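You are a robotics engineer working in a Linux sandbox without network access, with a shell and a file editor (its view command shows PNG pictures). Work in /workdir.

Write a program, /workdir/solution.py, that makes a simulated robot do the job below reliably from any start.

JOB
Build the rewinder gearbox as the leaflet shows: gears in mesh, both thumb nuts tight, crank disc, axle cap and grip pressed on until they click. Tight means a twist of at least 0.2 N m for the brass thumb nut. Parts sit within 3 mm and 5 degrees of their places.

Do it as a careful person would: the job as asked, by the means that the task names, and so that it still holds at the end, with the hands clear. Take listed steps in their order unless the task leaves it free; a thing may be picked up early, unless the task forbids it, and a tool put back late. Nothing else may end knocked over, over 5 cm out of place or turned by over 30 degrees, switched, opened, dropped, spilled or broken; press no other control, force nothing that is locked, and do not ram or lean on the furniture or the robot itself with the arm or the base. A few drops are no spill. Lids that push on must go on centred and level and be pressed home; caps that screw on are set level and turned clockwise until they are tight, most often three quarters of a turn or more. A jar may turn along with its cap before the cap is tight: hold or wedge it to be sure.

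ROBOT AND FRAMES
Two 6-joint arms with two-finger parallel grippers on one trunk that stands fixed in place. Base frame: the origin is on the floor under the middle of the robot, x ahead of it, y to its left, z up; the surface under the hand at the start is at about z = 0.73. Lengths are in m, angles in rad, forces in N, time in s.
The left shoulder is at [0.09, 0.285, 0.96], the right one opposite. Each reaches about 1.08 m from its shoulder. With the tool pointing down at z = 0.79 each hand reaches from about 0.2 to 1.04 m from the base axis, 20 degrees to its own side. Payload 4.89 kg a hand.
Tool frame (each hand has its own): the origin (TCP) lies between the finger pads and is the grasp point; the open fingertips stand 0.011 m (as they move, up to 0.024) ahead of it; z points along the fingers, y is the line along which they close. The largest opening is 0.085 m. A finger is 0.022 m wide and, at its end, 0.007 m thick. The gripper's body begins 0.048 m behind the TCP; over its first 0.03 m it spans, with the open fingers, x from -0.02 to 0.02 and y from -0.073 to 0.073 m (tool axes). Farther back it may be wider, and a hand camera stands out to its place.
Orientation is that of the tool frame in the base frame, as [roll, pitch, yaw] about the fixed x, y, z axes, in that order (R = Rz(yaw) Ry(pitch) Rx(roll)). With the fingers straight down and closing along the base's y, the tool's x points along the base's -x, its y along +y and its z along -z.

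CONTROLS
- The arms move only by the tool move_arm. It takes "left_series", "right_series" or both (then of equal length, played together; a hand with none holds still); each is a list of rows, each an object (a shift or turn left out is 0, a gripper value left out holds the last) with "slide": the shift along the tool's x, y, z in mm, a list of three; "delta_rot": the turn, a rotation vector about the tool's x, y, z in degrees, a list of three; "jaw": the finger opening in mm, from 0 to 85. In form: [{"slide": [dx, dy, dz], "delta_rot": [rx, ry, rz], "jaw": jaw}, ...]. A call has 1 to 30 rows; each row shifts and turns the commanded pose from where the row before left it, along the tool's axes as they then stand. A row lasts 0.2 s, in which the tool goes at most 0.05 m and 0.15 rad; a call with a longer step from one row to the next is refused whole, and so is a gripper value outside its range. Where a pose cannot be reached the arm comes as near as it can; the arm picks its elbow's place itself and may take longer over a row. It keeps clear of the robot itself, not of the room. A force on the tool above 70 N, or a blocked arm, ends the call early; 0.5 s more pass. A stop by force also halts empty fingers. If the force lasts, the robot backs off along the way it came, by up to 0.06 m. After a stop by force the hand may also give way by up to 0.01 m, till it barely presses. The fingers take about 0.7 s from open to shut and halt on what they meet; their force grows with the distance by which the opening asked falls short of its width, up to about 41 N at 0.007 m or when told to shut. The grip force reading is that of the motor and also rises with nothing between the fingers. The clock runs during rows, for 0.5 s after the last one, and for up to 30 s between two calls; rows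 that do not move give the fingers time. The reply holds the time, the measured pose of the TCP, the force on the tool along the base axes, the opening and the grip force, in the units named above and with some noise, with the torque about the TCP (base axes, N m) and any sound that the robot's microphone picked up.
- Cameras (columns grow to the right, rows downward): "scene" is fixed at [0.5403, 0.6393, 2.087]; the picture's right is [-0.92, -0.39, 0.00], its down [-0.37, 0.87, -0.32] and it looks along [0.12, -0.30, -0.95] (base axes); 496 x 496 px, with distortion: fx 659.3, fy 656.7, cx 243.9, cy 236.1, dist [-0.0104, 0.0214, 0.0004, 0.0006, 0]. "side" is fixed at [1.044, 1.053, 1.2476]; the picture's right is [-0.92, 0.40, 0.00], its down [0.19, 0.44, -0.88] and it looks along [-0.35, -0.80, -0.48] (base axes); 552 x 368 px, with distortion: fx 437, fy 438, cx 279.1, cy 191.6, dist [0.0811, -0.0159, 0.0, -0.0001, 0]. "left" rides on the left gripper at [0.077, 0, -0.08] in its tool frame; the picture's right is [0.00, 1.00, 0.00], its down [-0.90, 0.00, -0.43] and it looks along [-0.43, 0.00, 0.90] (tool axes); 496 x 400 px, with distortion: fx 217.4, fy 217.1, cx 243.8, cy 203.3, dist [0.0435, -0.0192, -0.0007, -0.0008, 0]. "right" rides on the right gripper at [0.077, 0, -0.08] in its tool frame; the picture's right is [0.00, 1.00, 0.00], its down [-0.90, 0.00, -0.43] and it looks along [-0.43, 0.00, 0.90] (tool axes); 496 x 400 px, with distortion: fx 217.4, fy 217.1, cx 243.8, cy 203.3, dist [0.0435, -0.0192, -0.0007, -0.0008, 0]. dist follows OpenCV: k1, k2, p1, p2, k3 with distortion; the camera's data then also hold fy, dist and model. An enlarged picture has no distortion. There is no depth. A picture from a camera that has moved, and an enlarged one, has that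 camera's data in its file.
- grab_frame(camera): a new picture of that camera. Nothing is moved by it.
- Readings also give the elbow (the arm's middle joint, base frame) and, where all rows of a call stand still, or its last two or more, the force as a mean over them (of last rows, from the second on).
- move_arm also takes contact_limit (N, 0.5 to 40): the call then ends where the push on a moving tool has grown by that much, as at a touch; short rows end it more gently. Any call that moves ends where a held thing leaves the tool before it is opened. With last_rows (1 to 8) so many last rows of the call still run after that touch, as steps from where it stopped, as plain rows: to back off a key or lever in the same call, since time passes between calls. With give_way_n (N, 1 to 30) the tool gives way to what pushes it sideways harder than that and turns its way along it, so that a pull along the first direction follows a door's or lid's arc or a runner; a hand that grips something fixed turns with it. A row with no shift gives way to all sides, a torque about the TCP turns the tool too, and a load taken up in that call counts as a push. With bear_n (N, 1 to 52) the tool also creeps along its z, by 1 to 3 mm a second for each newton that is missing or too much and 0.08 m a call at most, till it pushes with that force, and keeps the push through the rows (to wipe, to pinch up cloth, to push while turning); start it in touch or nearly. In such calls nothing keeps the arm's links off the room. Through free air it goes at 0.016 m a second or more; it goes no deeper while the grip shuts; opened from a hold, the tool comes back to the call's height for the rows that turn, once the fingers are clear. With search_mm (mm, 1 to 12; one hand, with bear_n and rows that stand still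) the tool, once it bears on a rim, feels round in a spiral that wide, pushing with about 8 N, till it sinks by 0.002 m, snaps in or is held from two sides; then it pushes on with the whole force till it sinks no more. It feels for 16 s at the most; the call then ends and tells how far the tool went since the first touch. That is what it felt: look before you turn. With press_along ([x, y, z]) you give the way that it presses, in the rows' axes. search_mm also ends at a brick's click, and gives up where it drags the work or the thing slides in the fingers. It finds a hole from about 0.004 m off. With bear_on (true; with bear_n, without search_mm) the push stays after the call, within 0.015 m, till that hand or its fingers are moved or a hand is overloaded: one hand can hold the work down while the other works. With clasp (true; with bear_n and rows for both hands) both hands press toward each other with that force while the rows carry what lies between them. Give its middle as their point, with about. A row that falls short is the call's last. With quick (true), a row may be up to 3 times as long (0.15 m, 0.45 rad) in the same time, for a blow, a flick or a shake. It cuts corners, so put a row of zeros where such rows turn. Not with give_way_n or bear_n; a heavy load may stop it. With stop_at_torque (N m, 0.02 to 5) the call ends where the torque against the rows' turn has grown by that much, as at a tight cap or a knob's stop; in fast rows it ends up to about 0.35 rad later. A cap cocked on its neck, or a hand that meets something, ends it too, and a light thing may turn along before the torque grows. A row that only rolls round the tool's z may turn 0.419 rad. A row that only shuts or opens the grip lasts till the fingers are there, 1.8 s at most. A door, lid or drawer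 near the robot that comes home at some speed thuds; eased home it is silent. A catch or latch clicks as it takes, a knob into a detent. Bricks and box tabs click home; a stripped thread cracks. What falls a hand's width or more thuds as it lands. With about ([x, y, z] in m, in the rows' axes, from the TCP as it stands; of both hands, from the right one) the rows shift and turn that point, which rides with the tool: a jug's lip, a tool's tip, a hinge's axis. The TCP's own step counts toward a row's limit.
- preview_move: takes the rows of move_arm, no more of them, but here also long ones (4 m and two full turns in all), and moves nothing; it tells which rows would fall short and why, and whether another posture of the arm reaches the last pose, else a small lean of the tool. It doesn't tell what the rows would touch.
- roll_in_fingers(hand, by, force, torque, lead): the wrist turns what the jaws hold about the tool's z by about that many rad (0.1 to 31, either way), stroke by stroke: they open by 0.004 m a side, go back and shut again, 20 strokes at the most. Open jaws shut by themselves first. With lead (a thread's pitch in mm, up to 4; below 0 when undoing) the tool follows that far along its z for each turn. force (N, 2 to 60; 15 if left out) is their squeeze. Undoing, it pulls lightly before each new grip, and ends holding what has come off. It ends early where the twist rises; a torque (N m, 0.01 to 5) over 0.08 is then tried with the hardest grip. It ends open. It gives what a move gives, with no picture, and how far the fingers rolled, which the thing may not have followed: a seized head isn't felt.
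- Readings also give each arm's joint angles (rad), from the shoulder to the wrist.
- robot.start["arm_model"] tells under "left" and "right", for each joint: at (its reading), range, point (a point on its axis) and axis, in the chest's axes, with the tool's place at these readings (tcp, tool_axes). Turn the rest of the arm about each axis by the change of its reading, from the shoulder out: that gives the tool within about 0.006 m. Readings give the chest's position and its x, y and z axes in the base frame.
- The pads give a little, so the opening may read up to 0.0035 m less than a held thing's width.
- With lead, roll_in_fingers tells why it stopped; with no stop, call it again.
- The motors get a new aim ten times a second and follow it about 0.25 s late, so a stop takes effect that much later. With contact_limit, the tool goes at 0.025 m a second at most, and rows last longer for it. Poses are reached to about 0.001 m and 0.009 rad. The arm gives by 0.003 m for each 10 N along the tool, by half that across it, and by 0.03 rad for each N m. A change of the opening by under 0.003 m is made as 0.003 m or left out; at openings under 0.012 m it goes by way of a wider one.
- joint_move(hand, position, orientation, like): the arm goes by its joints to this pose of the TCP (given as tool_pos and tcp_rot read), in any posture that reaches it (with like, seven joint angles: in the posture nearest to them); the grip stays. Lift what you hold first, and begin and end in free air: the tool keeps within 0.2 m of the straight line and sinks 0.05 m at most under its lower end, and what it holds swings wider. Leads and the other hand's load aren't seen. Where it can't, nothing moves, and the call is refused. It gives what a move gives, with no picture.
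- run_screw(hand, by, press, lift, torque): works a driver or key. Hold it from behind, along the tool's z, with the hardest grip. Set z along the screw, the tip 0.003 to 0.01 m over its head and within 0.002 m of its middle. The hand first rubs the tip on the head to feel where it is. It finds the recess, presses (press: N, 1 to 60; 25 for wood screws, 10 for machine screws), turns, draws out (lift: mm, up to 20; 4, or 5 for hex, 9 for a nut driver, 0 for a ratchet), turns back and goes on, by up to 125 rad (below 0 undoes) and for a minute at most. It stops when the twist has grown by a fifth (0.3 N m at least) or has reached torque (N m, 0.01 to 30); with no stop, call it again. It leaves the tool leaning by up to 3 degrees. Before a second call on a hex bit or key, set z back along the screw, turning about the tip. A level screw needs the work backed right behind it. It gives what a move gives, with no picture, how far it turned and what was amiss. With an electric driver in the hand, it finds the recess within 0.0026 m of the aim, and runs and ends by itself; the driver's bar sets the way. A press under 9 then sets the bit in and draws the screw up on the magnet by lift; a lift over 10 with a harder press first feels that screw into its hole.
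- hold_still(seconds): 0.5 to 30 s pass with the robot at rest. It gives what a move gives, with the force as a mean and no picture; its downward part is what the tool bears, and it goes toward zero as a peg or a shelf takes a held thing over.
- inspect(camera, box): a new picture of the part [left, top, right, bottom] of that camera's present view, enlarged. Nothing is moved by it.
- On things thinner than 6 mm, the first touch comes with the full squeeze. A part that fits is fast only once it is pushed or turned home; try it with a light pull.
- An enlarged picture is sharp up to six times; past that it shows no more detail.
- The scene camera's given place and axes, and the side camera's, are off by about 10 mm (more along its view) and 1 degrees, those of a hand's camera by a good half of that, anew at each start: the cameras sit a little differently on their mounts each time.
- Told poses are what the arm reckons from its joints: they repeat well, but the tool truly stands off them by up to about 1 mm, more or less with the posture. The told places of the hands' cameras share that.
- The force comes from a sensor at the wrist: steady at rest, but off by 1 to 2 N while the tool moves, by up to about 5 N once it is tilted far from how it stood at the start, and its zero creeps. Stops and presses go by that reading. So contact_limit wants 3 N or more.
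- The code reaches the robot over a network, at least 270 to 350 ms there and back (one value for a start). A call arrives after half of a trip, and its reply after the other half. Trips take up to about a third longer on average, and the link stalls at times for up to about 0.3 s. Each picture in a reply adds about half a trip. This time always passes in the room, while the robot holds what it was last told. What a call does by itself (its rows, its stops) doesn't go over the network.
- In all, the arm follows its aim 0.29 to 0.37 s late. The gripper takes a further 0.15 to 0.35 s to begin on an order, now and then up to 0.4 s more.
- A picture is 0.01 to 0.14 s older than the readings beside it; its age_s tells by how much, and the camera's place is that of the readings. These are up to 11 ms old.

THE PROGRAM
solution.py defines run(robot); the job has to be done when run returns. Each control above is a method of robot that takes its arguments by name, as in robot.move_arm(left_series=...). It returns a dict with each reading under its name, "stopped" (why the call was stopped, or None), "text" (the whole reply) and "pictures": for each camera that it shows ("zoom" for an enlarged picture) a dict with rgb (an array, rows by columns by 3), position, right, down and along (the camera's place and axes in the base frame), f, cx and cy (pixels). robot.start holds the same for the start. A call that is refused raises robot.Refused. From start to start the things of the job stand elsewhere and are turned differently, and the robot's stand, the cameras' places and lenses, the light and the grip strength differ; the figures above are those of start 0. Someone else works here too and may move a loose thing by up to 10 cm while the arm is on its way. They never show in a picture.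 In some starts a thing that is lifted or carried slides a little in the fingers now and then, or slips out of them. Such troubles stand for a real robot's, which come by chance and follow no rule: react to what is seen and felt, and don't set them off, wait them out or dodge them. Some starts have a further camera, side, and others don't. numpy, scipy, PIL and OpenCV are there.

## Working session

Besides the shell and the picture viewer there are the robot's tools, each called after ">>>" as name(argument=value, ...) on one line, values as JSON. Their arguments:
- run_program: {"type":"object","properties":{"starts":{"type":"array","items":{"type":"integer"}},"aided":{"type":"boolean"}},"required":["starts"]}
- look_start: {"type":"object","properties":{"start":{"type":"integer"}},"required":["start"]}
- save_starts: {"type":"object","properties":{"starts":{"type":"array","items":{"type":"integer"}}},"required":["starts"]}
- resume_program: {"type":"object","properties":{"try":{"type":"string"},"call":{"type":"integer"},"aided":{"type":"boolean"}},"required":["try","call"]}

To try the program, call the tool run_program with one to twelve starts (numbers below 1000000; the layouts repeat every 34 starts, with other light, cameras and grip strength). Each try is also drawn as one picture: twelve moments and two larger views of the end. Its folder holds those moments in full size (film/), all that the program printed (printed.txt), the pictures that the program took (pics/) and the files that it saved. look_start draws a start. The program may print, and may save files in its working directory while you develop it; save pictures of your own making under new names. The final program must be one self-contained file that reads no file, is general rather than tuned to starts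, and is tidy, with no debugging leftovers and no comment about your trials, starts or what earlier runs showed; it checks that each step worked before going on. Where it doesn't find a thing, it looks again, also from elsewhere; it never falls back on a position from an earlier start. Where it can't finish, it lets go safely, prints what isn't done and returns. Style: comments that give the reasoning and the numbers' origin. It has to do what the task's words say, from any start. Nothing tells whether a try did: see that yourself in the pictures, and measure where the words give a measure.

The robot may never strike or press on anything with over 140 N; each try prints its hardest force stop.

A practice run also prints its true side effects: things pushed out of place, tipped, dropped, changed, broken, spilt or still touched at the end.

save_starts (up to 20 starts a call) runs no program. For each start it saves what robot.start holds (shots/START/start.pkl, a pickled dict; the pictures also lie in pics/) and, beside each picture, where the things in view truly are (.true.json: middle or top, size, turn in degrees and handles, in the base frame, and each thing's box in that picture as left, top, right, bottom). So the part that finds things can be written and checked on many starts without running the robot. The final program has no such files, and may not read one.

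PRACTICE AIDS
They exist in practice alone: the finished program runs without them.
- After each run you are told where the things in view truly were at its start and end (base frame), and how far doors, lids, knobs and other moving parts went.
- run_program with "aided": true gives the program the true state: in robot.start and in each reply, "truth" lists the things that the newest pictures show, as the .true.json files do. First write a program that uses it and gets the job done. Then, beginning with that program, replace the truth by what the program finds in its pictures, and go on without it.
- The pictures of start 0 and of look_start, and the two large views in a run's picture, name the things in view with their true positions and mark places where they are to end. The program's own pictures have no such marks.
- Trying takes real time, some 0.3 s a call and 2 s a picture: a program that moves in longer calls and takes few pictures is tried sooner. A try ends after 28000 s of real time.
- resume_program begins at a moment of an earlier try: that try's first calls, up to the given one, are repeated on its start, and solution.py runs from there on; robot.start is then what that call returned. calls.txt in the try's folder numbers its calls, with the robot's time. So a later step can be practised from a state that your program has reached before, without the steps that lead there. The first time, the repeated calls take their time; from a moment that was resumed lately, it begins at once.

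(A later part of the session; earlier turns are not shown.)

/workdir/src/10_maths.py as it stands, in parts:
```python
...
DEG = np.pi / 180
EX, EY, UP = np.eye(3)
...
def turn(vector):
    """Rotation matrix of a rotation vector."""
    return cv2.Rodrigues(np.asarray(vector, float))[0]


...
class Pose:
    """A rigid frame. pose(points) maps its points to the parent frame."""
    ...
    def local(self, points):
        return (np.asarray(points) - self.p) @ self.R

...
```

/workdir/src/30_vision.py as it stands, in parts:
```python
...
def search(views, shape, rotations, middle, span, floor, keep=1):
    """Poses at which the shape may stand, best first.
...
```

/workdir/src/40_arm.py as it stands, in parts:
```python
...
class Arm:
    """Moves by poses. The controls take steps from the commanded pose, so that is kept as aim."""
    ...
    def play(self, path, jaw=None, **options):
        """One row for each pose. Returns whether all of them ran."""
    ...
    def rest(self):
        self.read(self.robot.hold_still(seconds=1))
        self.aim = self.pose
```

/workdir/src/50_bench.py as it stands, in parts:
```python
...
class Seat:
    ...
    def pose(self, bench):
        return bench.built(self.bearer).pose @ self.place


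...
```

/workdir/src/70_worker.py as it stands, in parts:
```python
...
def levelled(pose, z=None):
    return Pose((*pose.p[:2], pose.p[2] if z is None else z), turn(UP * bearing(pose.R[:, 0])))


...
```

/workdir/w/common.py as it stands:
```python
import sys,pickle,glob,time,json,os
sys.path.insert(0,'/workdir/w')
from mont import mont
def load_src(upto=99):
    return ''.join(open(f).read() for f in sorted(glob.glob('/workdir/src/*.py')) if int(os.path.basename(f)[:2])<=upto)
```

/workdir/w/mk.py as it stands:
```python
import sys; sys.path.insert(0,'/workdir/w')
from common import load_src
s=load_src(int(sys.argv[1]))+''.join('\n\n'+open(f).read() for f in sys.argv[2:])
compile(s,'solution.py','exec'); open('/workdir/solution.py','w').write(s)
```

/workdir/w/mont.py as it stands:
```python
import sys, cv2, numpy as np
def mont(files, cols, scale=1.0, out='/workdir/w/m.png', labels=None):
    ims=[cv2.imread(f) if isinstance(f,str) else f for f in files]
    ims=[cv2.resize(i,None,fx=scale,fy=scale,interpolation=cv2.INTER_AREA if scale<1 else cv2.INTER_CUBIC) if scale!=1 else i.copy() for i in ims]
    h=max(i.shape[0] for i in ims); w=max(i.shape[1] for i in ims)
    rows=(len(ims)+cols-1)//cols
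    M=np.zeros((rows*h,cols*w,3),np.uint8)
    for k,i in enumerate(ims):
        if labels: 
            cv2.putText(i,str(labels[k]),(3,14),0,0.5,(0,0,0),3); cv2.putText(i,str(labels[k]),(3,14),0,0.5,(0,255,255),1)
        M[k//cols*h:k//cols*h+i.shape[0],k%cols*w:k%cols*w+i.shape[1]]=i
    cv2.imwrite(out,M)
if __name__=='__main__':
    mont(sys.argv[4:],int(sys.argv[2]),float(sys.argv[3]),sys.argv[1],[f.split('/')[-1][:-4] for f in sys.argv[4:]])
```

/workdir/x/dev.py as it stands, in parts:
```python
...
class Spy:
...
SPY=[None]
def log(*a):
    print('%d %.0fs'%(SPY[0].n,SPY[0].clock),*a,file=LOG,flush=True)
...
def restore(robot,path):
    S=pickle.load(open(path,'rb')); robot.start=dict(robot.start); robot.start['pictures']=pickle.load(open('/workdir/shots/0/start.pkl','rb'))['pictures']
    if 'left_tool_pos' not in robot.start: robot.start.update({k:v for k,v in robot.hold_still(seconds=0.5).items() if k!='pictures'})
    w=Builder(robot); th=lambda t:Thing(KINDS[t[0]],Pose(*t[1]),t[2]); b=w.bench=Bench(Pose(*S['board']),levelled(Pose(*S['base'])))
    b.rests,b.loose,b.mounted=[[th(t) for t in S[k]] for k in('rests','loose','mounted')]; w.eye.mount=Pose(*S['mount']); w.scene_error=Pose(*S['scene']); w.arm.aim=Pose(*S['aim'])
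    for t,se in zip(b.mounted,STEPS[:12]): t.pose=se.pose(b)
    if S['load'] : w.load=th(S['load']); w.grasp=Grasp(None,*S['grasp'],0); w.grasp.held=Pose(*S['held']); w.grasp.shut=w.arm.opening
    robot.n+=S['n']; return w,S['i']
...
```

```bash
cd /workdir; awk '/STEP 8/{f=1} f' runs/026_start2/log.txt | cut -c1-170 | head -40; for s in 1 6 8 9 20 24; do echo "--- $s"; grep -B3 -A2 "~.*left the tool" runs/026_start$s/log.txt | grep -v TROUBLE | cut -c1-130; done
```

```text
334 651s === STEP 8 pillar state334
337 665s   feel 39.2 left 0.0 dF [ 0.  -0.1  0. ]
339 668s pick pillar True 0.71 shift [-0.75  0.92 -0.17] tilt 38 lean -52 w 16.0/15.6 [14.69  0.   11.74]
343 682s   feel 26.5 left 3.5 dF [0.1 0.4 0.3]
345 686s set down [855.02 435.83 760.19] tilt 180
349 693s examine pillar sure 0.82/0.62 [855.02 435.34 760.4 ] tilt 0 low 11.4
352 703s   feel 40.0 left 0.0 dF [-0.4 -0.7  0.1]
354 706s pick pillar True 0.89 shift [ 0.7   0.25 -0.04] tilt 0 lean 0 w 16.0/16.0 [ 0.47  0.   46.7 ]
357 709s   base True 0.79 2 [-0.11  0.38  0.16] [-0.03  0.02 -0.15]
358 709s   load 0.75 [ 0.12 -0.16 46.64] axis [0.73 0.29] at [104.05  -0.82  78.25] 
360 712s   load 0.75 [ 0.12 -0.15 46.64] axis [0.72 0.28] at [104.39   0.39  75.06] 
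362 714s   load 0.76 [ 0.12 -0.14 46.64] axis [0.7  0.27] at [103.65  -0.11  70.87] 
364 718s   feel 59.5 left 44.5 dF [-0.3  0.2  1.1]
366 722s   feel 45.9 left 44.6 dF [ 0.2 -0.1  0.8]
368 726s   feel 46.0 left 44.6 dF [-0.1  0.1  1. ]
370 730s   feel 46.0 left 44.5 dF [0.  0.1 1.1]
372 734s   feel 45.9 left 44.4 dF [ 0.3 -0.1  1.4]
374 738s   feel 45.8 left 44.3 dF [0.1 0.1 1.1]
374 738s lower pillar 43.8
376 740s   feel 4.7 left 0.0 dF [ 0.1  0.  -0.5]
378 744s   base False 0.32 1 [15.59 12.49 -0.01] [0.   0.   0.63]
382 749s   base False 0.24 3 [0.2  2.21 0.01] [0.  0.  1.3]
386 754s   base False 0.21 3 [-0.09  1.31  0.02] [0.   0.   1.37]
404 761s AFAR
409 781s   base False 0.31 3 [-0.26 -0.17 -0.07] [ 0.01  0.   -0.18]
413 786s   base False 0.26 3 [ 0.43  1.2  -0.27] [ 0.02 -0.01 -0.2 ]
413 786s TROUBLE in inspect_seat the base was not found
415 791s recovered, load False
419 795s   base False 0.02 2 [-13.71  25.47  -0.01] [ 0.    0.   12.06]
423 799s   base False 0.25 3 [ 2.7   3.09 -0.01] [-0.01 -0.    1.21]
427 803s   base False 0.04 3 [-10.42  33.39   0.02] [-0.    0.   -0.26]
446 813s AFAR
451 832s   base False 0.39 3 [ 0.68  0.43 -0.06] [-0.02  0.   -0.23]
455 840s   base False 0.24 3 [ 0.28 -1.49 -0.05] [-0.01  0.   -0.13]
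455 840s TROUBLE in inspect_seat the base was not found
457 845s recovered, load False
460 850s   base False 0.24 1 [ 6.82 19.03  0.01] [ 0.   -0.    0.69]
464 855s   base False 0.25 3 [-0.09  1.97  0.  ] [0.   0.   1.34]
467 861s   base False 0.16 2 [-0.77  1.33  0.02] [0.   0.   1.34]
486 869s AFAR
--- 1
271 589s === STEP 4 green gear state271
274 599s   feel 39.4 left 0.0 dF [ 0.  -0.3  0.7]
276 603s pick green gear True 0.57 shift [-1.19  0.37  0.35] tilt 38 lean 36 w 51.4/51.1 [11.67 -0.   23.79]
277 607s    ~ move_arm {} stopped in row 12 (left hand): the held thing left the tool; the commanded pose is now the measured one 
277 607s go failed [715.26 -32.72 792.94] [ 0.24  0.53 -0.81] off [239.14 224.22  73.76] [ -3.85   2.63 -41.14] stretch 0.724 roll
--- 6
603 1424s   feel 17.0 left 3.1 dF [0.9 0.4 0.2]
607 1435s    ~ move_arm {'bear_n': 36} None ['heard: snap']
607 1435s pressed [-5.5  0.4 34.1] [51.08  1.01 86.88] w 9.2
609 1438s    ~ move_arm {} stopped in row 1 (left hand): the held thing left the tool; the commanded pose is now the measured one 
609 1438s go failed [688.76 293.61 876.74] [ 0.29 -0.06 -0.96] off [  0.34   1.59 -37.14] [ 2.59 12.35  0.05] stretch 0.473 roll -
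--- 8
523 1314s   feel 17.0 left 3.4 dF [-0.2 -0.1  0.8]
526 1322s    ~ move_arm {'bear_n': 28} None ['heard: snap']
526 1322s pressed [-3.2  1.  27.4] [50.99  0.88 87.34] w 16.1
527 1324s    ~ move_arm {} stopped in row 3 (left hand): the held thing left the tool; the commanded pose is now the measured one 
530 1330s   feel 27.9 left 0.0 dF [ 0.1  0.2 -0.3]
--- 9
693 1643s   feel 17.1 left 3.2 dF [-0.7  0.1  0.4]
696 1651s    ~ move_arm {'bear_n': 28} None ['heard: snap']
696 1651s pressed [-5.8  1.5 27.7] [51.53  0.29 86.95] w 16.5
697 1653s    ~ move_arm {} stopped in row 3 (left hand): the held thing left the tool; the commanded pose is now the measured one 
700 1659s   feel 29.8 left 0.0 dF [ 0.   0.1 -0.4]
--- 20
652 1537s   feel 18.3 left 3.2 dF [-0.3  0.   0.8]
655 1545s    ~ move_arm {'bear_n': 28} None ['heard: snap']
655 1545s pressed [-5.  0. 27.] [52.06 -0.3  86.7 ] w 16.0
656 1547s    ~ move_arm {} stopped in row 3 (left hand): the held thing left the tool; the commanded pose is now the measured one 
659 1553s   feel 30.1 left 0.0 dF [ 0.3  0.1 -0.6]
--- 24
508 1215s   feel 17.0 left 3.9 dF [ 0.4 -0.5  1. ]
510 1221s    ~ move_arm {'bear_n': 20} None ['heard: snap']
510 1221s pressed [-5.2  0.4 18.5] [51.71  0.1  87.86] w 16.5
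511 1222s    ~ move_arm {} stopped in row 3 (left hand): the held thing left the tool; the commanded pose is now the measured one 
514 1227s   feel 24.5 left 0.0 dF [ 0.2  0.3 -0.8]
```

View /workdir/runs/026_start2/film.png

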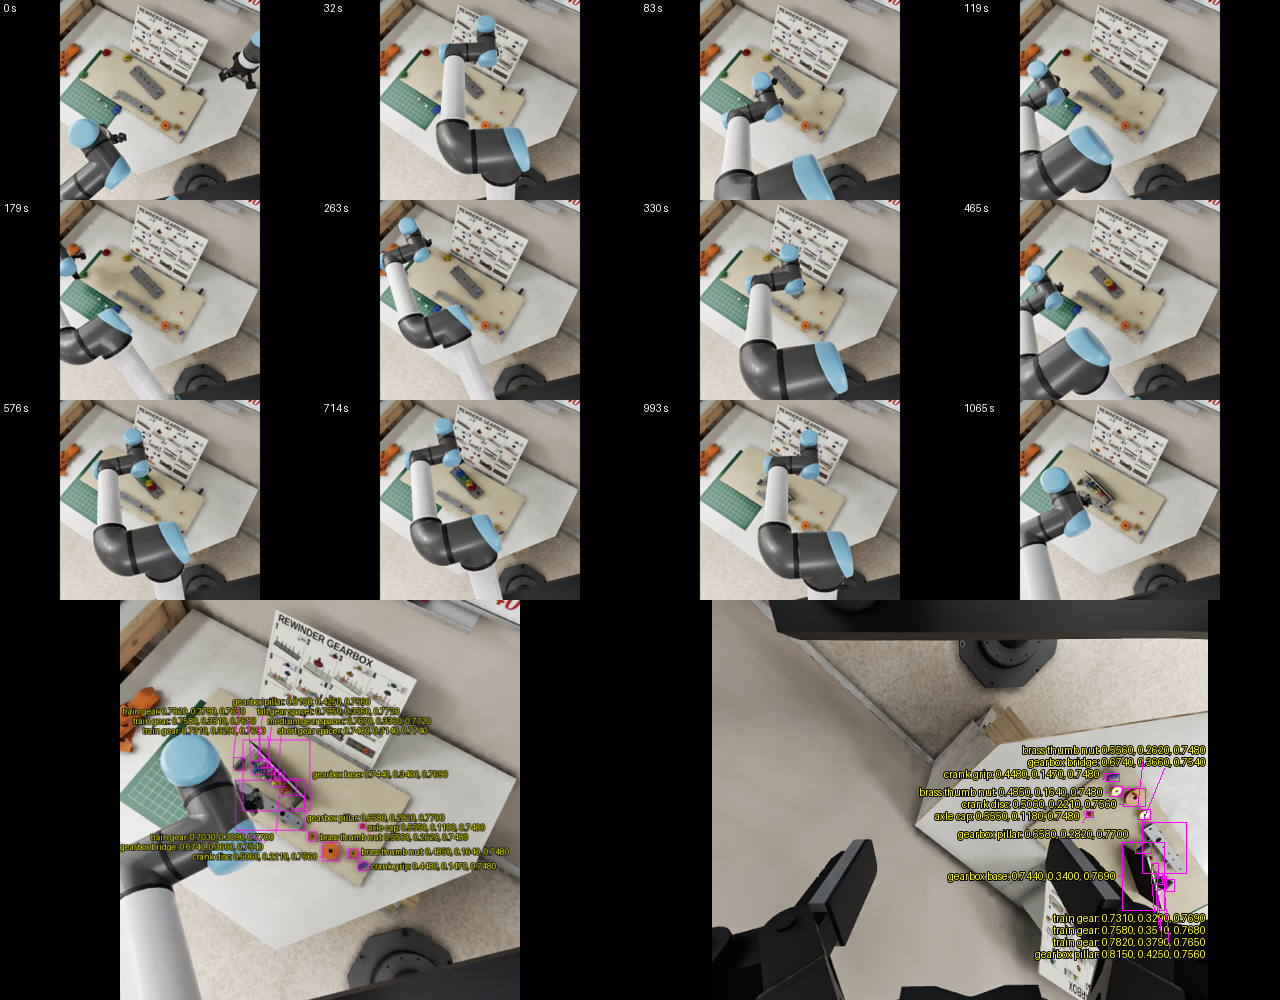

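```bash
cd /workdir && awk '/STEP 8/{f=1} !f' runs/026_start2/log.txt | grep -v "feel\|  load\|  base True" | cut -c1-150 | tail -32; ls runs/026_start2/ov | awk -F_ '$1>=330 && $1<=390'; python3 w/mont.py /tmp/m.png 1 0.8 runs/026_start2/ov/0357_base.jpg runs/026_start2/ov/0362_load.jpg runs/026_start2/ov/0382_base.jpg
```

```text
165 373s seat short spacer True 0.96/0.40 [ 0.03  0.02 -0.1 ] tilt 0.1
165 373s === STEP 2 yellow gear state165
170 387s pick yellow gear True 0.68 shift [0.07 0.09 0.31] tilt 8 lean 7 w 11.8/11.9 [ 2.77 -0.   42.04]
171 390s    ~ move_arm {} stopped in row 11 (left hand): the held thing left the tool; the commanded pose is now the measured one []
171 390s go failed [852.43 432.39 808.21] [ 0.13  0.02 -0.99] off [-0.23  0.71 25.99] [-0.11  0.09 -0.07] stretch 0.655 roll -0.00 in -0.13
171 390s TROUBLE in travel stopped in row 11 (left hand): the held thing left the tool; the commanded pose is now the measured one
173 394s recovered, load False
183 401s seat yellow gear False 0.05/0.01 [-0.01  0.   -1.79] tilt 0.0
189 415s examine yellow gear sure 0.59/0.95 [877.18 416.98 755.5 ] tilt 0 low 12.0
194 429s pick yellow gear True 0.67 shift [ 0.   -0.22  0.26] tilt 0 lean 0 w 11.8/11.9 [ 0.14 -0.   42.89]
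208 451s lower yellow gear -0.5
215 458s seat yellow gear True 0.64/0.93 [ 0.01 -0.24  0.97] tilt 0.4
215 458s === STEP 3 medium spacer state215
220 472s pick medium spacer True 0.87 shift [-0.63  0.15 -0.04] tilt 0 lean 0 w 14.0/13.6 [-0.54  0.   27.64]
231 488s lower medium spacer 15.5
238 495s seat medium spacer True 0.89/0.23 [ 0.01 -0.06  0.05] tilt 0.4
238 495s === STEP 4 green gear state238
243 508s pick green gear True 0.64 shift [0.03 0.08 0.05] tilt 0 lean 0 w 22.7/23.5 [-0.41 -0.   33.87]
258 533s lower green gear -0.5
265 540s seat green gear True 0.56/0.95 [0.04 0.06 0.12] tilt 0.7
265 540s === STEP 5 tall spacer state265
270 554s pick tall spacer True 0.85 shift [0.13 0.3  0.03] tilt 0 lean 0 w 14.0/13.9 [-0.37  0.   35.72]
281 571s lower tall spacer 15.5
288 578s seat tall spacer True 0.77/0.26 [0.02 0.01 0.96] tilt 0.7
288 578s === STEP 6 blue gear state288
294 591s pick blue gear True 0.68 shift [ 0.13 -0.12  0.32] tilt 0 lean 0 w 11.0/10.9 [ 0.58 -0.   42.73]
305 608s lower blue gear 1.8
311 614s seat blue gear True 0.62/0.99 [0.15 0.17 0.43] tilt 0.6
311 614s === STEP 7 pillar state311
316 626s pick pillar True 0.83 shift [ 0.36  0.13 -0.11] tilt 0 lean 0 w 16.0/15.6 [ 0.02  0.   47.35]
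327 643s lower pillar 1.4
334 651s seat pillar True 0.89/0.93 [-0.28 -0.31 -0.17] tilt 0.2
0333_base.jpg
0334_seat.jpg
0339_pick.jpg
0349_ex.jpg
0354_pick.jpg
0357_base.jpg
0358_load.jpg
0360_load.jpg
0362_load.jpg
0378_base.jpg
0382_base.jpg
0386_base.jpg
```

View /tmp/m.png

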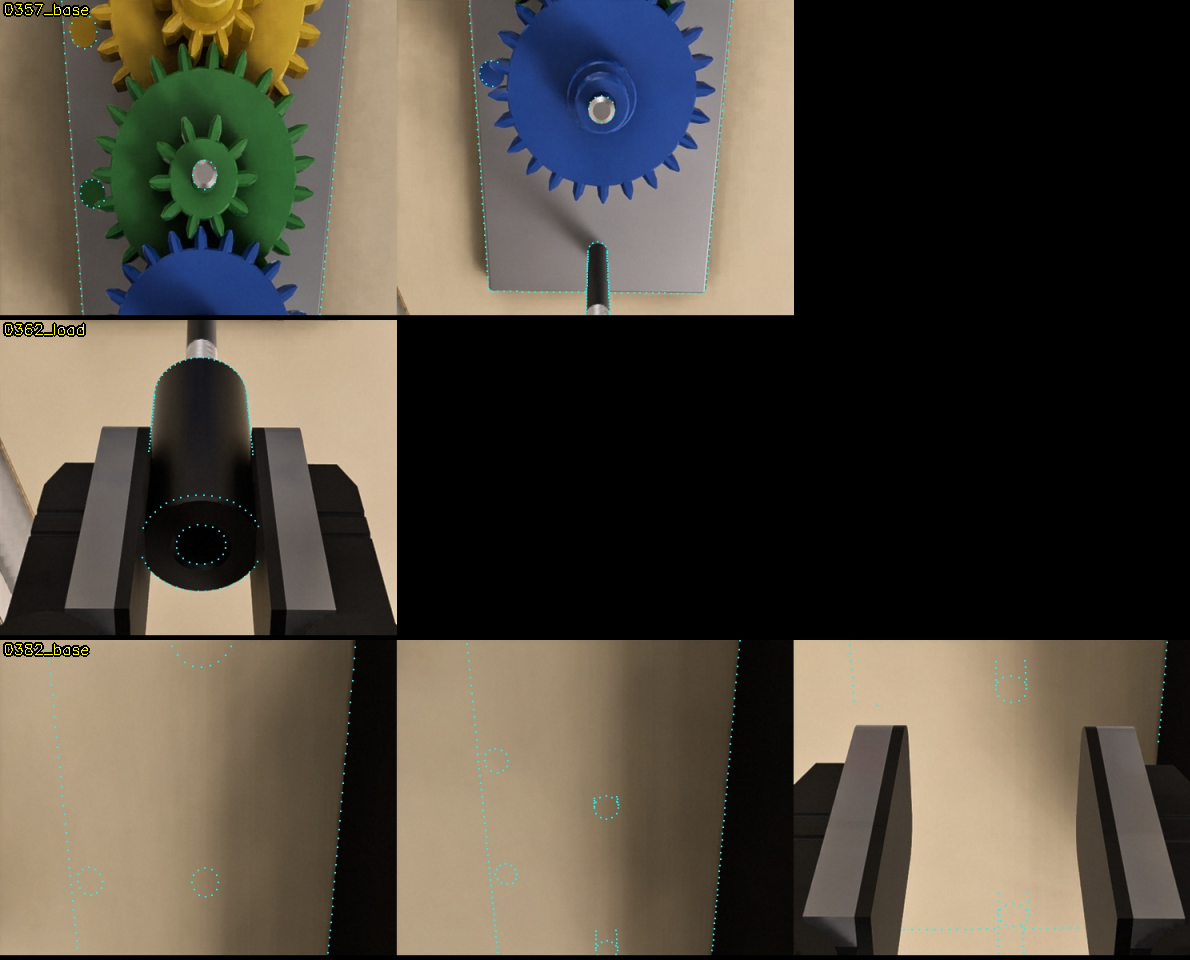

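```bash
cd /workdir && cat > x/p2.py <<'E'
def run(robot):
    robot=SPY[0]=Spy(robot); w,i=restore(robot,'/workdir/runs/026_start2/state334.pkl'); arm=w.arm; arm.rest()
    w.bench.base.pose=levelled(w.bench.base.pose)
    def s(tag):
        T=robot.r.inspect(camera='left',box=[0,0,496,400]).get('truth'); T=T['things'] if isinstance(T,dict) else T
        print(tag,w.bench.base.pose.local(arm.pose.p)*1e3,arm.force,(arm.stopped or '')[24:70],[(t['name'][-4:],w.bench.base.pose.local(t['centre'])*1e3) for t in T if 'pillar' in t['name'] or 'base' in t['name']][:3])
    s('start')
    arm.play([arm.aim]*2,bear_n=8,search_mm=1.5); s('search')
E
python3 w/mk.py 90 x/dev.py x/p2.py; sed -n 365,368p runs/026_start2/calls.txt; for s in 3 6 20 24; do echo "--- $s"; awk '/STEP 9/{f=1} /STEP 10/{f=0} f' runs/026_start$s/log.txt | grep "feel\|lower\|seat\|~" | cut -c1-100 | tail -n +2; done
```

```text
365 720.2 s move_arm
366 722.3 s move_arm
367 724.0 s move_arm
368 726.1 s move_arm
--- 3
375 756s   feel 29.5 left 6.3 dF [-0.1 -0.1  0.6]
377 760s   feel 8.0 left 0.0 dF [-2.5 -0.7  9.2]
377 760s lower bridge -0.5
379 765s   feel 37.0 left 0.0 dF [ 0.7  0.  -1.1]
384 767s seat bridge True 0.77/0.87 [-0.11 -0.15  2.99] tilt 1.6
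384 767s TROUBLE in step the bridge is not on its seat
391 774s seat bridge True 0.74/0.68 [0.   0.01 1.63] tilt 0.2
--- 6
397 775s   feel 29.5 left 15.5 dF [-1.   0.7  0.3]
398 779s    ~ move_arm {'bear_n': 5, 'search_mm': 4} stopped in row 2 (left hand): it sank and bears
400 783s   feel 8.8 left 7.2 dF [-0.3 -0.2  1.4]
402 787s   feel 8.5 left 7.3 dF [-0.3 -1.   1.8]
404 791s   feel 8.6 left 7.0 dF [-0.9  0.8  1.8]
406 795s   feel 8.4 left 7.1 dF [-0.3  0.3  1.9]
408 799s   feel 8.4 left 6.8 dF [-0.1  0.3  1. ]
408 799s lower bridge 6.3
410 803s   feel 31.1 left 0.0 dF [ 0.2 -0.3 -0.4]
415 805s seat bridge True 0.85/0.86 [ 0.02 -0.06  6.18] tilt 0.9
415 805s TROUBLE in step the bridge is not on its seat
422 813s seat bridge True 0.54/0.77 [0.   0.   6.36] tilt 0.0
425 822s   feel 40.0 left 0.0 dF [0.  0.1 0.7]
427 826s   feel 27.4 left 0.0 dF [ 0.1  0.4 -1. ]
429 834s   feel 26.5 left 2.7 dF [-0.5  0.1  2.3]
438 850s   feel 39.9 left 0.0 dF [-0.7  0.1 -0.2]
451 868s   feel 29.5 left 15.2 dF [ 0.2 -0.2 -0.4]
452 889s    ~ move_arm {'bear_n': 5, 'search_mm': 4} None ['the left tool went since the first touch
452 889s lower bridge 0.4
454 894s   feel 32.3 left 0.0 dF [ 0.8 -0.3 -0.8]
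465 907s seat bridge True 0.84/0.88 [ 0.01 -0.03  0.69] tilt 0.5
--- 20
457 948s   feel 29.5 left 7.6 dF [-0.6 -0.5  1.2]
459 952s   feel 9.2 left 0.0 dF [-4.9  0.2 11.1]
459 952s lower bridge -0.5
461 957s   feel 36.2 left 0.0 dF [ 0.   0.2 -0.5]
466 959s seat bridge True 0.72/0.68 [-0.01 -0.01  5.1 ] tilt 0.5
466 959s TROUBLE in step the bridge is not on its seat
478 970s seat bridge False 0.00/0.00 [ 0.   -0.    4.72] tilt 0.0
481 978s   feel 40.0 left 0.0 dF [-0.1  0.   0.8]
483 983s   feel 28.4 left 0.0 dF [ 0.2 -0.2 -1.4]
485 990s   feel 26.5 left 11.5 dF [ 0.2 -0.2  0.6]
494 1004s   feel 39.9 left 0.0 dF [-0.4  0.2  0.8]
507 1021s   feel 29.5 left 16.3 dF [-0.2  0.3  0.1]
508 1027s    ~ move_arm {'bear_n': 5, 'search_mm': 4} stopped in row 2 (left hand): it sank and bear
510 1030s   feel 3.7 left 0.0 dF [-1.9  0.   4.2]
510 1030s lower bridge -0.5
512 1035s   feel 37.4 left 0.0 dF [ 0.2  0.  -0.9]
517 1037s seat bridge True 0.69/0.73 [0.01 0.36 1.14] tilt 0.2
--- 24
362 713s   feel 29.5 left 6.3 dF [-0.5 -0.4  1.3]
364 717s   feel 7.8 left 0.0 dF [-2.6 -1.6  9.8]
364 717s lower bridge -0.5
366 722s   feel 37.1 left 0.0 dF [-0.2 -0.2 -0.7]
371 724s seat bridge True 0.71/0.86 [-0.15 -0.2   2.74] tilt 1.5
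371 724s TROUBLE in step the bridge is not on its seat
378 730s seat bridge True 0.78/0.67 [0.02 0.02 1.72] tilt 0.3
```

>>> resume_program(try="runs/026_start2", call=364, aided=true)

```text
start 2: the program ran to its end; ended at 733 s after 4 calls; force stops 0; side effects: train pillar2 is still touched; picture: runs/027_start2/film.png
truly, at the start (base frame, m): gearbox base middle [0.785, 0.27, 0.777], turned 30.0 degrees; train gear middle [1.041, 0.478, 0.76], turned -7.0 degrees; short gear spacer middle [0.692, 0.526, 0.734], turned 107.0 degrees; train gear middle [0.972, 0.356, 0.755], turned -120.0 degrees; medium gear spacer middle [0.739, 0.558, 0.739], turned 64.0 degrees; train gear middle [0.919, 0.634, 0.751], turned 117.0 degrees; tall gear spacer middle [0.734, 0.477, 0.755], turned 31.0 degrees; train gear middle [0.656, 0.472, 0.743], turned -66.0 degrees; gearbox pillar middle [0.693, 0.071, 0.761], turned 154.0 degrees; gearbox pillar middle [0.658, -0.03, 0.738], turned 40.0 degrees; gearbox bridge middle [0.674, 0.366, 0.754], turned -135.0 degrees; brass thumb nut middle [0.556, 0.262, 0.748], turned 133.0 degrees; brass thumb nut middle [0.485, 0.164, 0.748], turned 96.0 degrees; crank disc middle [0.506, 0.221, 0.756], turned -139.0 degrees; axle cap middle [0.555, 0.118, 0.749], turned -68.0 degrees; crank grip middle [0.447, 0.146, 0.748], turned -6.0 degrees
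truly, at the end (base frame, m): gearbox base middle [0.785, 0.27, 0.777], turned 30.0 degrees; train gear middle [0.74, 0.245, 0.769], turned 112.0 degrees; short gear spacer middle [0.77, 0.262, 0.755], turned 132.0 degrees; train gear middle [0.77, 0.262, 0.773], turned -94.0 degrees; medium gear spacer middle [0.8, 0.278, 0.76], turned 63.0 degrees; train gear middle [0.8, 0.278, 0.777], turned 123.0 degrees; tall gear spacer middle [0.83, 0.296, 0.764], turned 111.0 degrees; train gear middle [0.83, 0.296, 0.791], turned -51.0 degrees; gearbox pillar middle [0.695, 0.219, 0.769], turned -161.0 degrees; gearbox pillar middle [0.876, 0.322, 0.769], turned -76.0 degrees; gearbox bridge middle [0.674, 0.366, 0.754], turned -135.0 degrees; brass thumb nut middle [0.556, 0.262, 0.748], turned 133.0 degrees; brass thumb nut middle [0.485, 0.164, 0.748], turned 96.0 degrees; crank disc middle [0.506, 0.221, 0.756], turned -139.0 degrees; axle cap middle [0.555, 0.118, 0.749], turned -68.0 degrees; crank grip middle [0.448, 0.147, 0.749], turned 19.0 degrees
start [104.29   0.1   99.32] [-0.5 -0.3  0.6]  [('base', array([-0.02,  0.25, 36.32])), ('llar', array([-103.46,    0.49,   28.32])), ('llar', array([103.43,   0.02,  72.32]))]
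search [105.07   0.47  55.22] [-0.4 -0.4  2. ] and): it sank and bears again, or is held from [('base', array([-0.02,  0.25, 36.32])), ('llar', array([-103.46,    0.49,   28.32])), ('llar', array([104.79,   0.39,  28.32]))]
```

```bash
cd /workdir && python3 w/mont.py /tmp/m.png 3 0.9 runs/026_start3/ov/0384_seat.jpg runs/026_start3/ov/0391_seat.jpg runs/026_start20/ov/0466_seat.jpg runs/026_start24/ov/0371_seat.jpg runs/026_start24/ov/0378_seat.jpg runs/026_start20/ov/0478_seat.jpg; sed -n '/^466 /,/^517 /p' runs/026_start20/log.txt | cut -c1-140 | head -30
```

```text
466 959s seat bridge True 0.72/0.68 [-0.01 -0.01  5.1 ] tilt 0.5
466 959s TROUBLE in step the bridge is not on its seat
468 964s recovered, load False
472 966s   base True 0.74 3 [ 0.07  0.22 -0.11] [-0.    0.03  0.02]
477 970s   base True 0.82 3 [ 0.24 -0.59 -0.21] [-0.01  0.04 -0.  ]
478 970s seat bridge False 0.00/0.00 [ 0.   -0.    4.72] tilt 0.0
481 978s   feel 40.0 left 0.0 dF [-0.1  0.   0.8]
483 983s   feel 28.4 left 0.0 dF [ 0.2 -0.2 -1.4]
483 983s pick bridge True 0.75 shift [ 0.04 -0.57  0.01] tilt 0 lean -0 w 28.0/28.0 [ 0.07 -0.   25.45]
485 990s   feel 26.5 left 11.5 dF [ 0.2 -0.2  0.6]
487 993s set down [874.3  368.18 744.84] tilt 0
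491 997s examine bridge sure 0.51/0.62 [874.56 367.71 750.16] tilt 0 low 17.2
494 1004s   feel 39.9 left 0.0 dF [-0.4  0.2  0.8]
496 1008s pick bridge True 0.58 shift [ 0.02 -0.12 -0.05] tilt 0 lean 0 w 28.0/28.0 [ 0.46  0.   19.94]
500 1011s   base True 0.81 3 [0.15 0.16 0.22] [-0.    0.02  0.02]
501 1011s   load 0.73 [ 0.61 -0.06 19.97] axis [-2.42  0.04] at [-0.55  0.18 86.14] yaw -0.23
503 1015s   load 0.73 [ 0.63 -0.02 19.99] axis [-2.41  0.03] at [-0.36  0.31 83.42] yaw 0.27
505 1017s   load 0.75 [ 0.64 -0.08 19.99] axis [-2.34  0.04] at [ 0.69  0.02 79.02] yaw -0.25
507 1021s   feel 29.5 left 16.3 dF [-0.2  0.3  0.1]
508 1027s    ~ move_arm {'bear_n': 5, 'search_mm': 4} stopped in row 2 (left hand): it sank and bears again, or is held from two sides; the 
510 1030s   feel 3.7 left 0.0 dF [-1.9  0.   4.2]
510 1030s lower bridge -0.5
512 1035s   feel 37.4 left 0.0 dF [ 0.2  0.  -0.9]
516 1037s   base True 0.60 3 [-0.19  0.04 -0.07] [-0.04  0.03 -0.05]
517 1037s seat bridge True 0.69/0.73 [0.01 0.36 1.14] tilt 0.2
```

View /tmp/m.png

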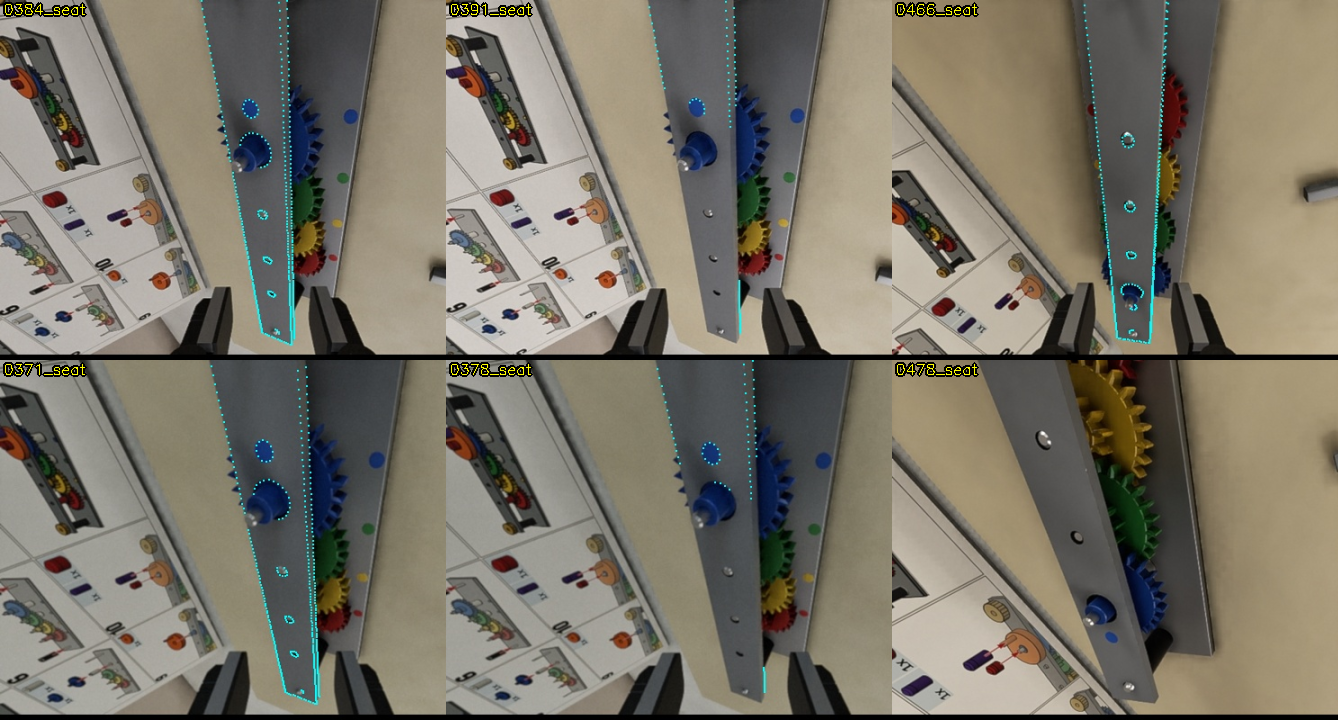

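```bash
cd /workdir && grep -B4 -A3 "no clear way" runs/026_start1/log.txt | cut -c1-140; echo; for s in 6 24; do echo "--- $s"; awk '/STEP 14/{f=1} f' runs/026_start$s/log.txt | grep -v "  load\|  base True" | cut -c1-130; done; grep -h "pick.*False" runs/026*/log.txt | cut -c1-140
```

```text
119 290s set down [776.38 -54.95 745.84] tilt 0
119 290s base near [ 0.16 -0.24 -0.35]
123 297s examine short spacer sure 0.72/0.43 [775.79 -55.67 746.43] tilt 0 low 11.9
127 310s   base True 0.72 3 [-0.07 -0.12  0.7 ] [ 0.04  0.01 -0.13]
127 310s TROUBLE in travel no clear way
129 317s recovered, load False
133 319s   base True 0.76 3 [-0.02 -0.5   0.74] [ 0.02 -0.01  0.05]
138 326s   base True 0.66 3 [ 0.09  0.04 -0.22] [0.11 0.05 0.05]

--- 6
666 1515s === STEP 14 grip state666
669 1526s   feel 39.9 left 0.0 dF [ 0.7  0.2 -0.8]
671 1530s pick grip True 0.67 shift [ 1.44 -0.98 -0.07] tilt 1 lean 0 w 13.0/12.9 [12.   -0.   20.22]
673 1540s   feel 26.5 left 2.6 dF [ 0.2 -0.8  0.5]
675 1544s set down [739.46 500.54 747.58] tilt 90
679 1548s examine grip sure 0.71/0.95 [738.23 501.47 748.07] tilt 90 low 11.5
683 1568s   feel 40.6 left 0.0 dF [-0.5  0.6  0.1]
685 1571s pick grip True 0.88 shift [0.54 0.75 0.29] tilt 45 lean -45 w 13.0/12.9 [-8.52  0.   36.42]
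687 1582s   feel 26.5 left 1.9 dF [0.1 0.  0.9]
689 1585s set down [739.41 500.65 754.56] tilt 0
693 1593s examine grip sure 0.72/0.59 [739.54 501.   756.44] tilt 0 low 12.9
696 1605s   feel 39.9 left 0.0 dF [-0.7 -0.5  0.7]
698 1608s pick grip True 0.79 shift [ 0.18 -0.16  0.02] tilt 0 lean 0 w 13.0/12.9 [-0.18 -0.   32.26]
703 1612s   disc 0.83 yaw -90.3
710 1624s   feel 18.5 left 0.0 dF [-0.1 -0.6 -0.2]
710 1624s lower grip 5.5
712 1628s   feel 14.8 left 0.0 dF [ 0.2 -0.5  0.1]
717 1629s seat grip True 0.89/0.90 [0.15 0.05 2.36] tilt 0.5
723 1641s   feel 17.0 left 0.0 dF [-0.4  0.2  4.7]
725 1646s    ~ move_arm {'bear_n': 20} None ['heard: snap']
725 1646s pressed [-3.6  2.5 19.7] [ 50.41 -17.98 113.11] w 0.0
731 1650s seat grip True 0.81/0.87 [ 0.1  -0.74  0.88] tilt 0.7
733 1658s END
--- 24
572 1302s === STEP 14 grip state572
576 1318s   feel 39.6 left 0.0 dF [-0.1  0.  -0.5]
578 1321s pick grip True 0.71 shift [ 0.21 -0.34 -0.02] tilt 54 lean 36 w 13.0/12.9 [ 5.5  -0.   35.77]
580 1332s   feel 26.5 left 3.2 dF [0.4 0.2 0.9]
582 1335s set down [740.15 575.93 754.43] tilt 2
586 1341s examine grip sure 0.68/0.75 [739.56 577.31 755.66] tilt 0 low 12.2
589 1354s   feel 40.1 left 0.0 dF [ 0.2 -0.2  0.4]
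591 1358s pick grip True 0.74 shift [-0.03  0.01  0.  ] tilt 0 lean 0 w 13.0/12.9 [ 0.33 -0.   33.04]
596 1362s   disc 0.84 yaw 19.0
603 1373s   feel 24.5 left 2.4 dF [-0.6 -0.6  0.5]
603 1373s lower grip 1.9
605 1376s   feel 17.6 left 0.0 dF [ 0.2  0.2 -0.4]
610 1378s seat grip True 0.70/0.84 [ 1.7  -1.76  4.79] tilt 0.2
610 1378s TROUBLE in step the grip is not on its seat
612 1384s recovered, load False
617 1385s seat grip True 0.79/0.65 [0.02 1.25 1.13] tilt 0.1
623 1396s   feel 17.1 left 2.4 dF [-0.1  0.2  0.9]
626 1403s    ~ move_arm {'bear_n': 28} None ['heard: snap']
626 1403s pressed [-3.6 -5.6 27.3] [ 69.2    6.72 112.88] w 0.0
632 1406s seat grip True 0.85/0.84 [0.13 0.94 1.12] tilt 0.4
633 1411s END
266 586s pick tall spacer False 0.13 shift [0.99 0.26 0.  ] tilt 0 lean 0 w 14.0/26.0 None
422 887s pick bridge False 0.27 shift [ 0.04  0.68 -0.02] tilt 0 lean 0 w 28.0/39.7 None
597 1436s pick grip False 0.02 shift [-0.05 -0.58  0.  ] tilt 52 lean 36 w 13.0/24.8 None
465 1050s pick thumb nut False 0.40 shift [-0.1  -0.05 -0.01] tilt 9 lean -15 w 24.5/37.4 None
```

```bash
cd /workdir && cat > w/stats.py <<'E'
import re,glob,sys,collections,numpy as np
S=collections.defaultdict(list)
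for f in sorted(sum([glob.glob(f'runs/{p}*/log.txt') for p in sys.argv[1:]],[])):
    tight=False
    for l in open(f):
        if 'STEP' in l: tight=False
        if 'borne' in l or 'pressed' in l: tight=True
        m=re.search(r'seat (.*) True ([\d.]+)/([\d.]+) \[(.*)\] tilt ([\d.]+)',l)
        if m: S['seat '+m[1]+(' home' if tight else '')].append([float(m[2]),float(m[3]),float(m[4].split()[2]),float(m[5])])
        m=re.search(r'pick (.*) True ([\d.]+)',l)
        if m: S['pick'].append([float(m[2])])
        m=re.search(r'examine (.*) sure ([\d.]+)/([\d.]+)',l)
        if m: S['exam'].append([float(m[2]),float(m[3])])
        m=re.search(r'  base True ([\d.]+)',l)
        if m: S['base'].append([float(m[1])])
        m=re.search(r'  load ([\d.]+)',l)
        if m: S['load'].append([float(m[1])])
        m=re.search(r'borne ([\d.]+)',l)
        if m and float(m[1])>0.1: S['borne'].append([float(m[1])])
        m=re.search(r'lower (.*) (-?[\d.]+)$',l)
        if m: S['lower '+m[1]].append([float(m[2])])
for k in sorted(S):
    a=np.array(S[k]); print(k,len(a),' | '.join('%.2f %.2f %.2f'%(c.min(),np.median(c),c.max()) for c in a.T))
E
python3 w/stats.py 026; grep -h "base False" runs/026_start{0,1,3,5,6,8,9,11,16,20,24}/log.txt | cut -c1-90; grep -c AFAR runs/026*/log.txt | tr '\n' ' '; grep -h GONE runs/026*/log.txt | wc -l
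```

```text
base 495 0.46 0.69 0.84
borne 22 0.32 0.39 0.43
exam 248 0.45 0.72 0.90 | 0.28 0.88 1.00
load 528 0.57 0.70 0.91
lower axle cap 11 1.80 2.90 3.90
lower blue gear 12 -0.50 0.45 2.30
lower bridge 13 -0.50 -0.50 6.30
lower crank disc 11 -0.50 0.90 2.00
lower green gear 12 -0.50 -0.50 2.00
lower grip 11 -0.50 2.50 5.50
lower medium spacer 12 1.30 15.50 35.10
lower pillar 24 -0.50 -0.50 43.80
lower red gear 12 -0.50 0.75 2.00
lower short spacer 12 1.00 5.50 7.50
lower tall spacer 12 14.30 15.50 17.50
lower thumb nut 22 5.20 6.70 8.10
lower yellow gear 12 -0.50 -0.50 1.10
pick 233 0.48 0.79 0.91
seat axle cap 11 0.64 0.70 0.81 | 0.93 0.96 0.99 | 1.73 2.00 2.22 | 0.00 0.10 0.20
seat axle cap home 11 0.60 0.72 0.79 | 0.93 0.94 0.99 | 0.67 1.04 1.28 | 0.00 0.20 0.30
seat blue gear 12 0.57 0.62 0.68 | 0.98 0.99 0.99 | -1.08 -0.34 1.40 | 0.20 0.55 0.90
seat bridge 16 0.54 0.79 0.91 | 0.67 0.76 0.88 | -0.23 1.08 6.36 | 0.00 0.30 1.60
seat crank disc 11 0.75 0.82 0.88 | 0.78 0.91 0.97 | 0.57 1.25 1.57 | 0.10 0.30 0.60
seat crank disc home 16 0.67 0.83 0.87 | 0.85 0.99 1.00 | -0.75 -0.10 0.33 | 0.00 0.20 0.60
seat green gear 12 0.50 0.58 0.61 | 0.94 0.96 0.98 | -0.28 0.25 1.05 | 0.10 0.45 1.00
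seat grip 12 0.66 0.82 0.89 | 0.65 0.81 0.90 | -0.09 2.17 4.79 | 0.10 0.45 0.70
seat grip home 11 0.74 0.80 0.85 | 0.71 0.81 0.87 | 0.36 0.60 1.49 | 0.20 0.50 0.70
seat medium spacer 12 0.82 0.93 0.97 | 0.20 0.30 0.58 | -0.61 -0.34 0.78 | 0.00 0.20 0.50
seat pillar 23 0.47 0.84 0.91 | 0.75 0.95 1.00 | -1.08 -0.03 1.85 | 0.00 0.20 0.90
seat red gear 12 0.55 0.60 0.65 | 0.97 0.99 0.99 | -0.66 -0.20 0.94 | 0.30 0.60 0.70
seat short spacer 12 0.93 0.96 0.98 | 0.27 0.41 0.54 | -0.90 -0.38 0.33 | 0.00 0.20 0.30
seat tall spacer 12 0.77 0.91 0.95 | 0.17 0.29 0.52 | -0.75 -0.25 0.96 | 0.10 0.20 0.70
seat thumb nut 22 0.75 0.80 0.85 | 0.88 0.90 0.93 | 5.27 5.70 6.32 | 0.40 0.55 0.70
seat thumb nut home 22 0.47 0.81 0.86 | 0.85 0.89 0.92 | -0.37 0.18 1.03 | 0.50 0.70 0.90
seat yellow gear 12 0.56 0.62 0.64 | 0.93 0.96 0.99 | -0.60 0.02 0.97 | 0.30 0.60 0.80
459 898s   base False 0.40 3 [ 1.59 -2.02 -0.03] [ 0.    0.01 -1.22]
362 763s   base False 0.38 3 [-0.76 -0.03  1.27] [-0.07  0.04 -0.25]
runs/026_start0/log.txt:0 runs/026_start1/log.txt:2 runs/026_start11/log.txt:1 runs/026_start16/log.txt:2 runs/026_start2/log.txt:6 runs/026_start20/log.txt:1 runs/026_start24/log.txt:0 runs/026_start3/log.txt:1 runs/026_start5/log.txt:1 runs/026_start6/log.txt:1 runs/026_start8/log.txt:1 runs/026_start9/log.txt:4 21
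```

```bash
cd /workdir && cat > x/p2.py <<'E'
def run(robot):
    robot=SPY[0]=Spy(robot); robot.start=dict(robot.start)
    if 'left_tool_pos' not in robot.start: robot.start.update({k:v for k,v in robot.hold_still(seconds=0.5).items() if k!='pictures'})
    arm=Arm(robot,'left'); arm.rest()
    def s(tag):
        T=robot.r.inspect(camera='left',box=[0,0,496,400]).get('truth'); T=T['things'] if isinstance(T,dict) else T
        print(tag,arm.pose.p*1e3,arm.force,arm.moment,(arm.stopped or '')[24:70],[(t['centre'][2],t['size'][2],t['yaw']) for t in T if 'bridge' in t['name']])
    s('start')
    for k in range(2):
        arm.play([arm.aim @ Pose(R=turn(UP*a*DEG)) for a in (0,0,.5,1,.5,0,-.5,-1,-.5,0,0)],bear_n=5); s('wiggle')
E
python3 w/mk.py 90 x/dev.py x/p2.py
```

```text
(no output)
```

>>> resume_program(try="runs/026_start6", call=400, aided=true)

```text
start 6: the program ran to its end; ended at 793 s after 6 calls; force stops 0; side effects: train bridge is still touched; picture: runs/028_start6/film.png
truly, at the start (base frame, m): gearbox base middle [0.73, 0.33, 0.777], turned -135.0 degrees; train gear middle [0.946, 0.44, 0.76], turned -12.0 degrees; short gear spacer middle [0.776, 0.537, 0.746], turned 14.0 degrees; train gear middle [0.89, 0.369, 0.755], turned -148.0 degrees; medium gear spacer middle [0.763, 0.65, 0.739], turned 47.0 degrees; train gear middle [0.903, 0.599, 0.75], turned -25.0 degrees; tall gear spacer middle [0.787, 0.622, 0.755], turned 19.0 degrees; train gear middle [0.655, 0.547, 0.743], turned 89.0 degrees; gearbox pillar middle [0.828, 0.257, 0.761], turned 154.0 degrees; gearbox pillar middle [0.622, 0.07, 0.761], turned -113.0 degrees; gearbox bridge middle [0.639, 0.401, 0.754], turned -135.0 degrees; brass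 thumb nut middle [0.602, 0.206, 0.748], turned -99.0 degrees; brass thumb nut middle [0.513, 0.086, 0.748], turned -13.0 degrees; crank disc middle [0.411, 0.235, 0.756], turned -66.0 degrees; axle cap middle [0.463, 0.114, 0.749], turned -139.0 degrees; crank grip middle [0.486, 0.247, 0.748], turned -157.0 degrees
truly, at the end (base frame, m): gearbox base middle [0.731, 0.33, 0.777], turned -135.0 degrees; train gear middle [0.768, 0.367, 0.769], turned 18.0 degrees; short gear spacer middle [0.743, 0.342, 0.755], turned 44.0 degrees; train gear middle [0.743, 0.343, 0.773], turned -92.0 degrees; medium gear spacer middle [0.719, 0.318, 0.76], turned 139.0 degrees; train gear middle [0.719, 0.318, 0.777], turned 10.0 degrees; tall gear spacer middle [0.694, 0.294, 0.764], turned 34.0 degrees; train gear middle [0.694, 0.294, 0.791], turned 104.0 degrees; gearbox pillar middle [0.657, 0.257, 0.769], turned -131.0 degrees; gearbox pillar middle [0.804, 0.404, 0.769], turned -53.0 degrees; gearbox bridge middle [0.731, 0.331, 0.791], turned -135.0 degrees; brass thumb nut middle [0.602, 0.206, 0.748], turned -99.0 degrees; brass thumb nut middle [0.513, 0.086, 0.748], turned -13.0 degrees; crank disc middle [0.411, 0.236, 0.756], turned -66.0 degrees; axle cap middle [0.463, 0.114, 0.749], turned -139.0 degrees; crank grip middle [0.487, 0.246, 0.749], turned -70.0 degrees
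start [730.8 330.5 813.2] [-0.7  0.2  0.2] [ 0.   -0.13 -0.01]  [(0.797, 0.006, -135.0)]
wiggle [730.8 330.4 807. ] [0.1 0.  3.6] [ 0.02  0.07 -0.05]  [(0.791, 0.006, -135.0)]
wiggle [730.8 330.4 807. ] [-0.2  0.1  3.3] [ 0.05 -0.07 -0.01]  [(0.791, 0.006, -135.0)]
```

>>> resume_program(try="runs/026_start24", call=362, aided=true)

```text
start 24: the program ran to its end; ended at 723 s after 6 calls; force stops 0; side effects: train bridge is still touched; picture: runs/029_start24/film.png
truly, at the start (base frame, m): gearbox base middle [0.73, 0.401, 0.777], turned -135.0 degrees; train gear middle [1.025, 0.644, 0.748], turned -155.0 degrees; short gear spacer middle [0.726, 0.682, 0.734], turned -57.0 degrees; train gear middle [0.781, 0.334, 0.755], turned 141.0 degrees; medium gear spacer middle [0.778, 0.668, 0.751], turned 176.0 degrees; train gear middle [0.907, 0.681, 0.75], turned -52.0 degrees; tall gear spacer middle [0.609, 0.568, 0.743], turned -136.0 degrees; train gear middle [0.849, 0.561, 0.756], turned -135.0 degrees; gearbox pillar middle [0.873, 0.446, 0.761], turned 153.0 degrees; gearbox pillar middle [0.522, 0.081, 0.738], turned -52.0 degrees; gearbox bridge middle [0.639, 0.472, 0.754], turned -135.0 degrees; brass thumb nut middle [0.634, 0.279, 0.748], turned -167.0 degrees; brass thumb nut middle [0.394, 0.272, 0.748], turned 130.0 degrees; crank disc middle [0.447, 0.346, 0.756], turned 21.0 degrees; axle cap middle [0.508, 0.223, 0.749], turned -63.0 degrees; crank grip middle [0.462, 0.146, 0.736], turned 83.0 degrees
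truly, at the end (base frame, m): gearbox base middle [0.731, 0.401, 0.777], turned -135.0 degrees; train gear middle [0.767, 0.438, 0.769], turned -38.0 degrees; short gear spacer middle [0.743, 0.413, 0.755], turned -39.0 degrees; train gear middle [0.743, 0.413, 0.773], turned -173.0 degrees; medium gear spacer middle [0.719, 0.389, 0.76], turned -169.0 degrees; train gear middle [0.719, 0.389, 0.777], turned -30.0 degrees; tall gear spacer middle [0.694, 0.364, 0.764], turned -126.0 degrees; train gear middle [0.694, 0.364, 0.791], turned -105.0 degrees; gearbox pillar middle [0.804, 0.474, 0.769], turned -177.0 degrees; gearbox pillar middle [0.657, 0.327, 0.769], turned 104.0 degrees; gearbox bridge middle [0.731, 0.401, 0.791], turned -135.0 degrees; brass thumb nut middle [0.634, 0.279, 0.748], turned -167.0 degrees; brass thumb nut middle [0.394, 0.272, 0.748], turned 129.0 degrees; crank disc middle [0.447, 0.347, 0.756], turned 21.0 degrees; axle cap middle [0.508, 0.223, 0.749], turned -63.0 degrees; crank grip middle [0.462, 0.146, 0.736], turned 83.0 degrees
start [730.3 401.  812.5] [0.  0.7 0.6] [-0.24  0.19  0.02]  [(0.796, 0.006, -135.0)]
wiggle [730.3 401.7 807.2] [-1.7  0.4  4.3] [ 0.   -0.02 -0.02]  [(0.791, 0.006, -135.0)]
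wiggle [730.6 401.6 807.1] [0.6 0.1 2.4] [ 0.17 -0.21 -0.01]  [(0.791, 0.006, -135.0)]
```

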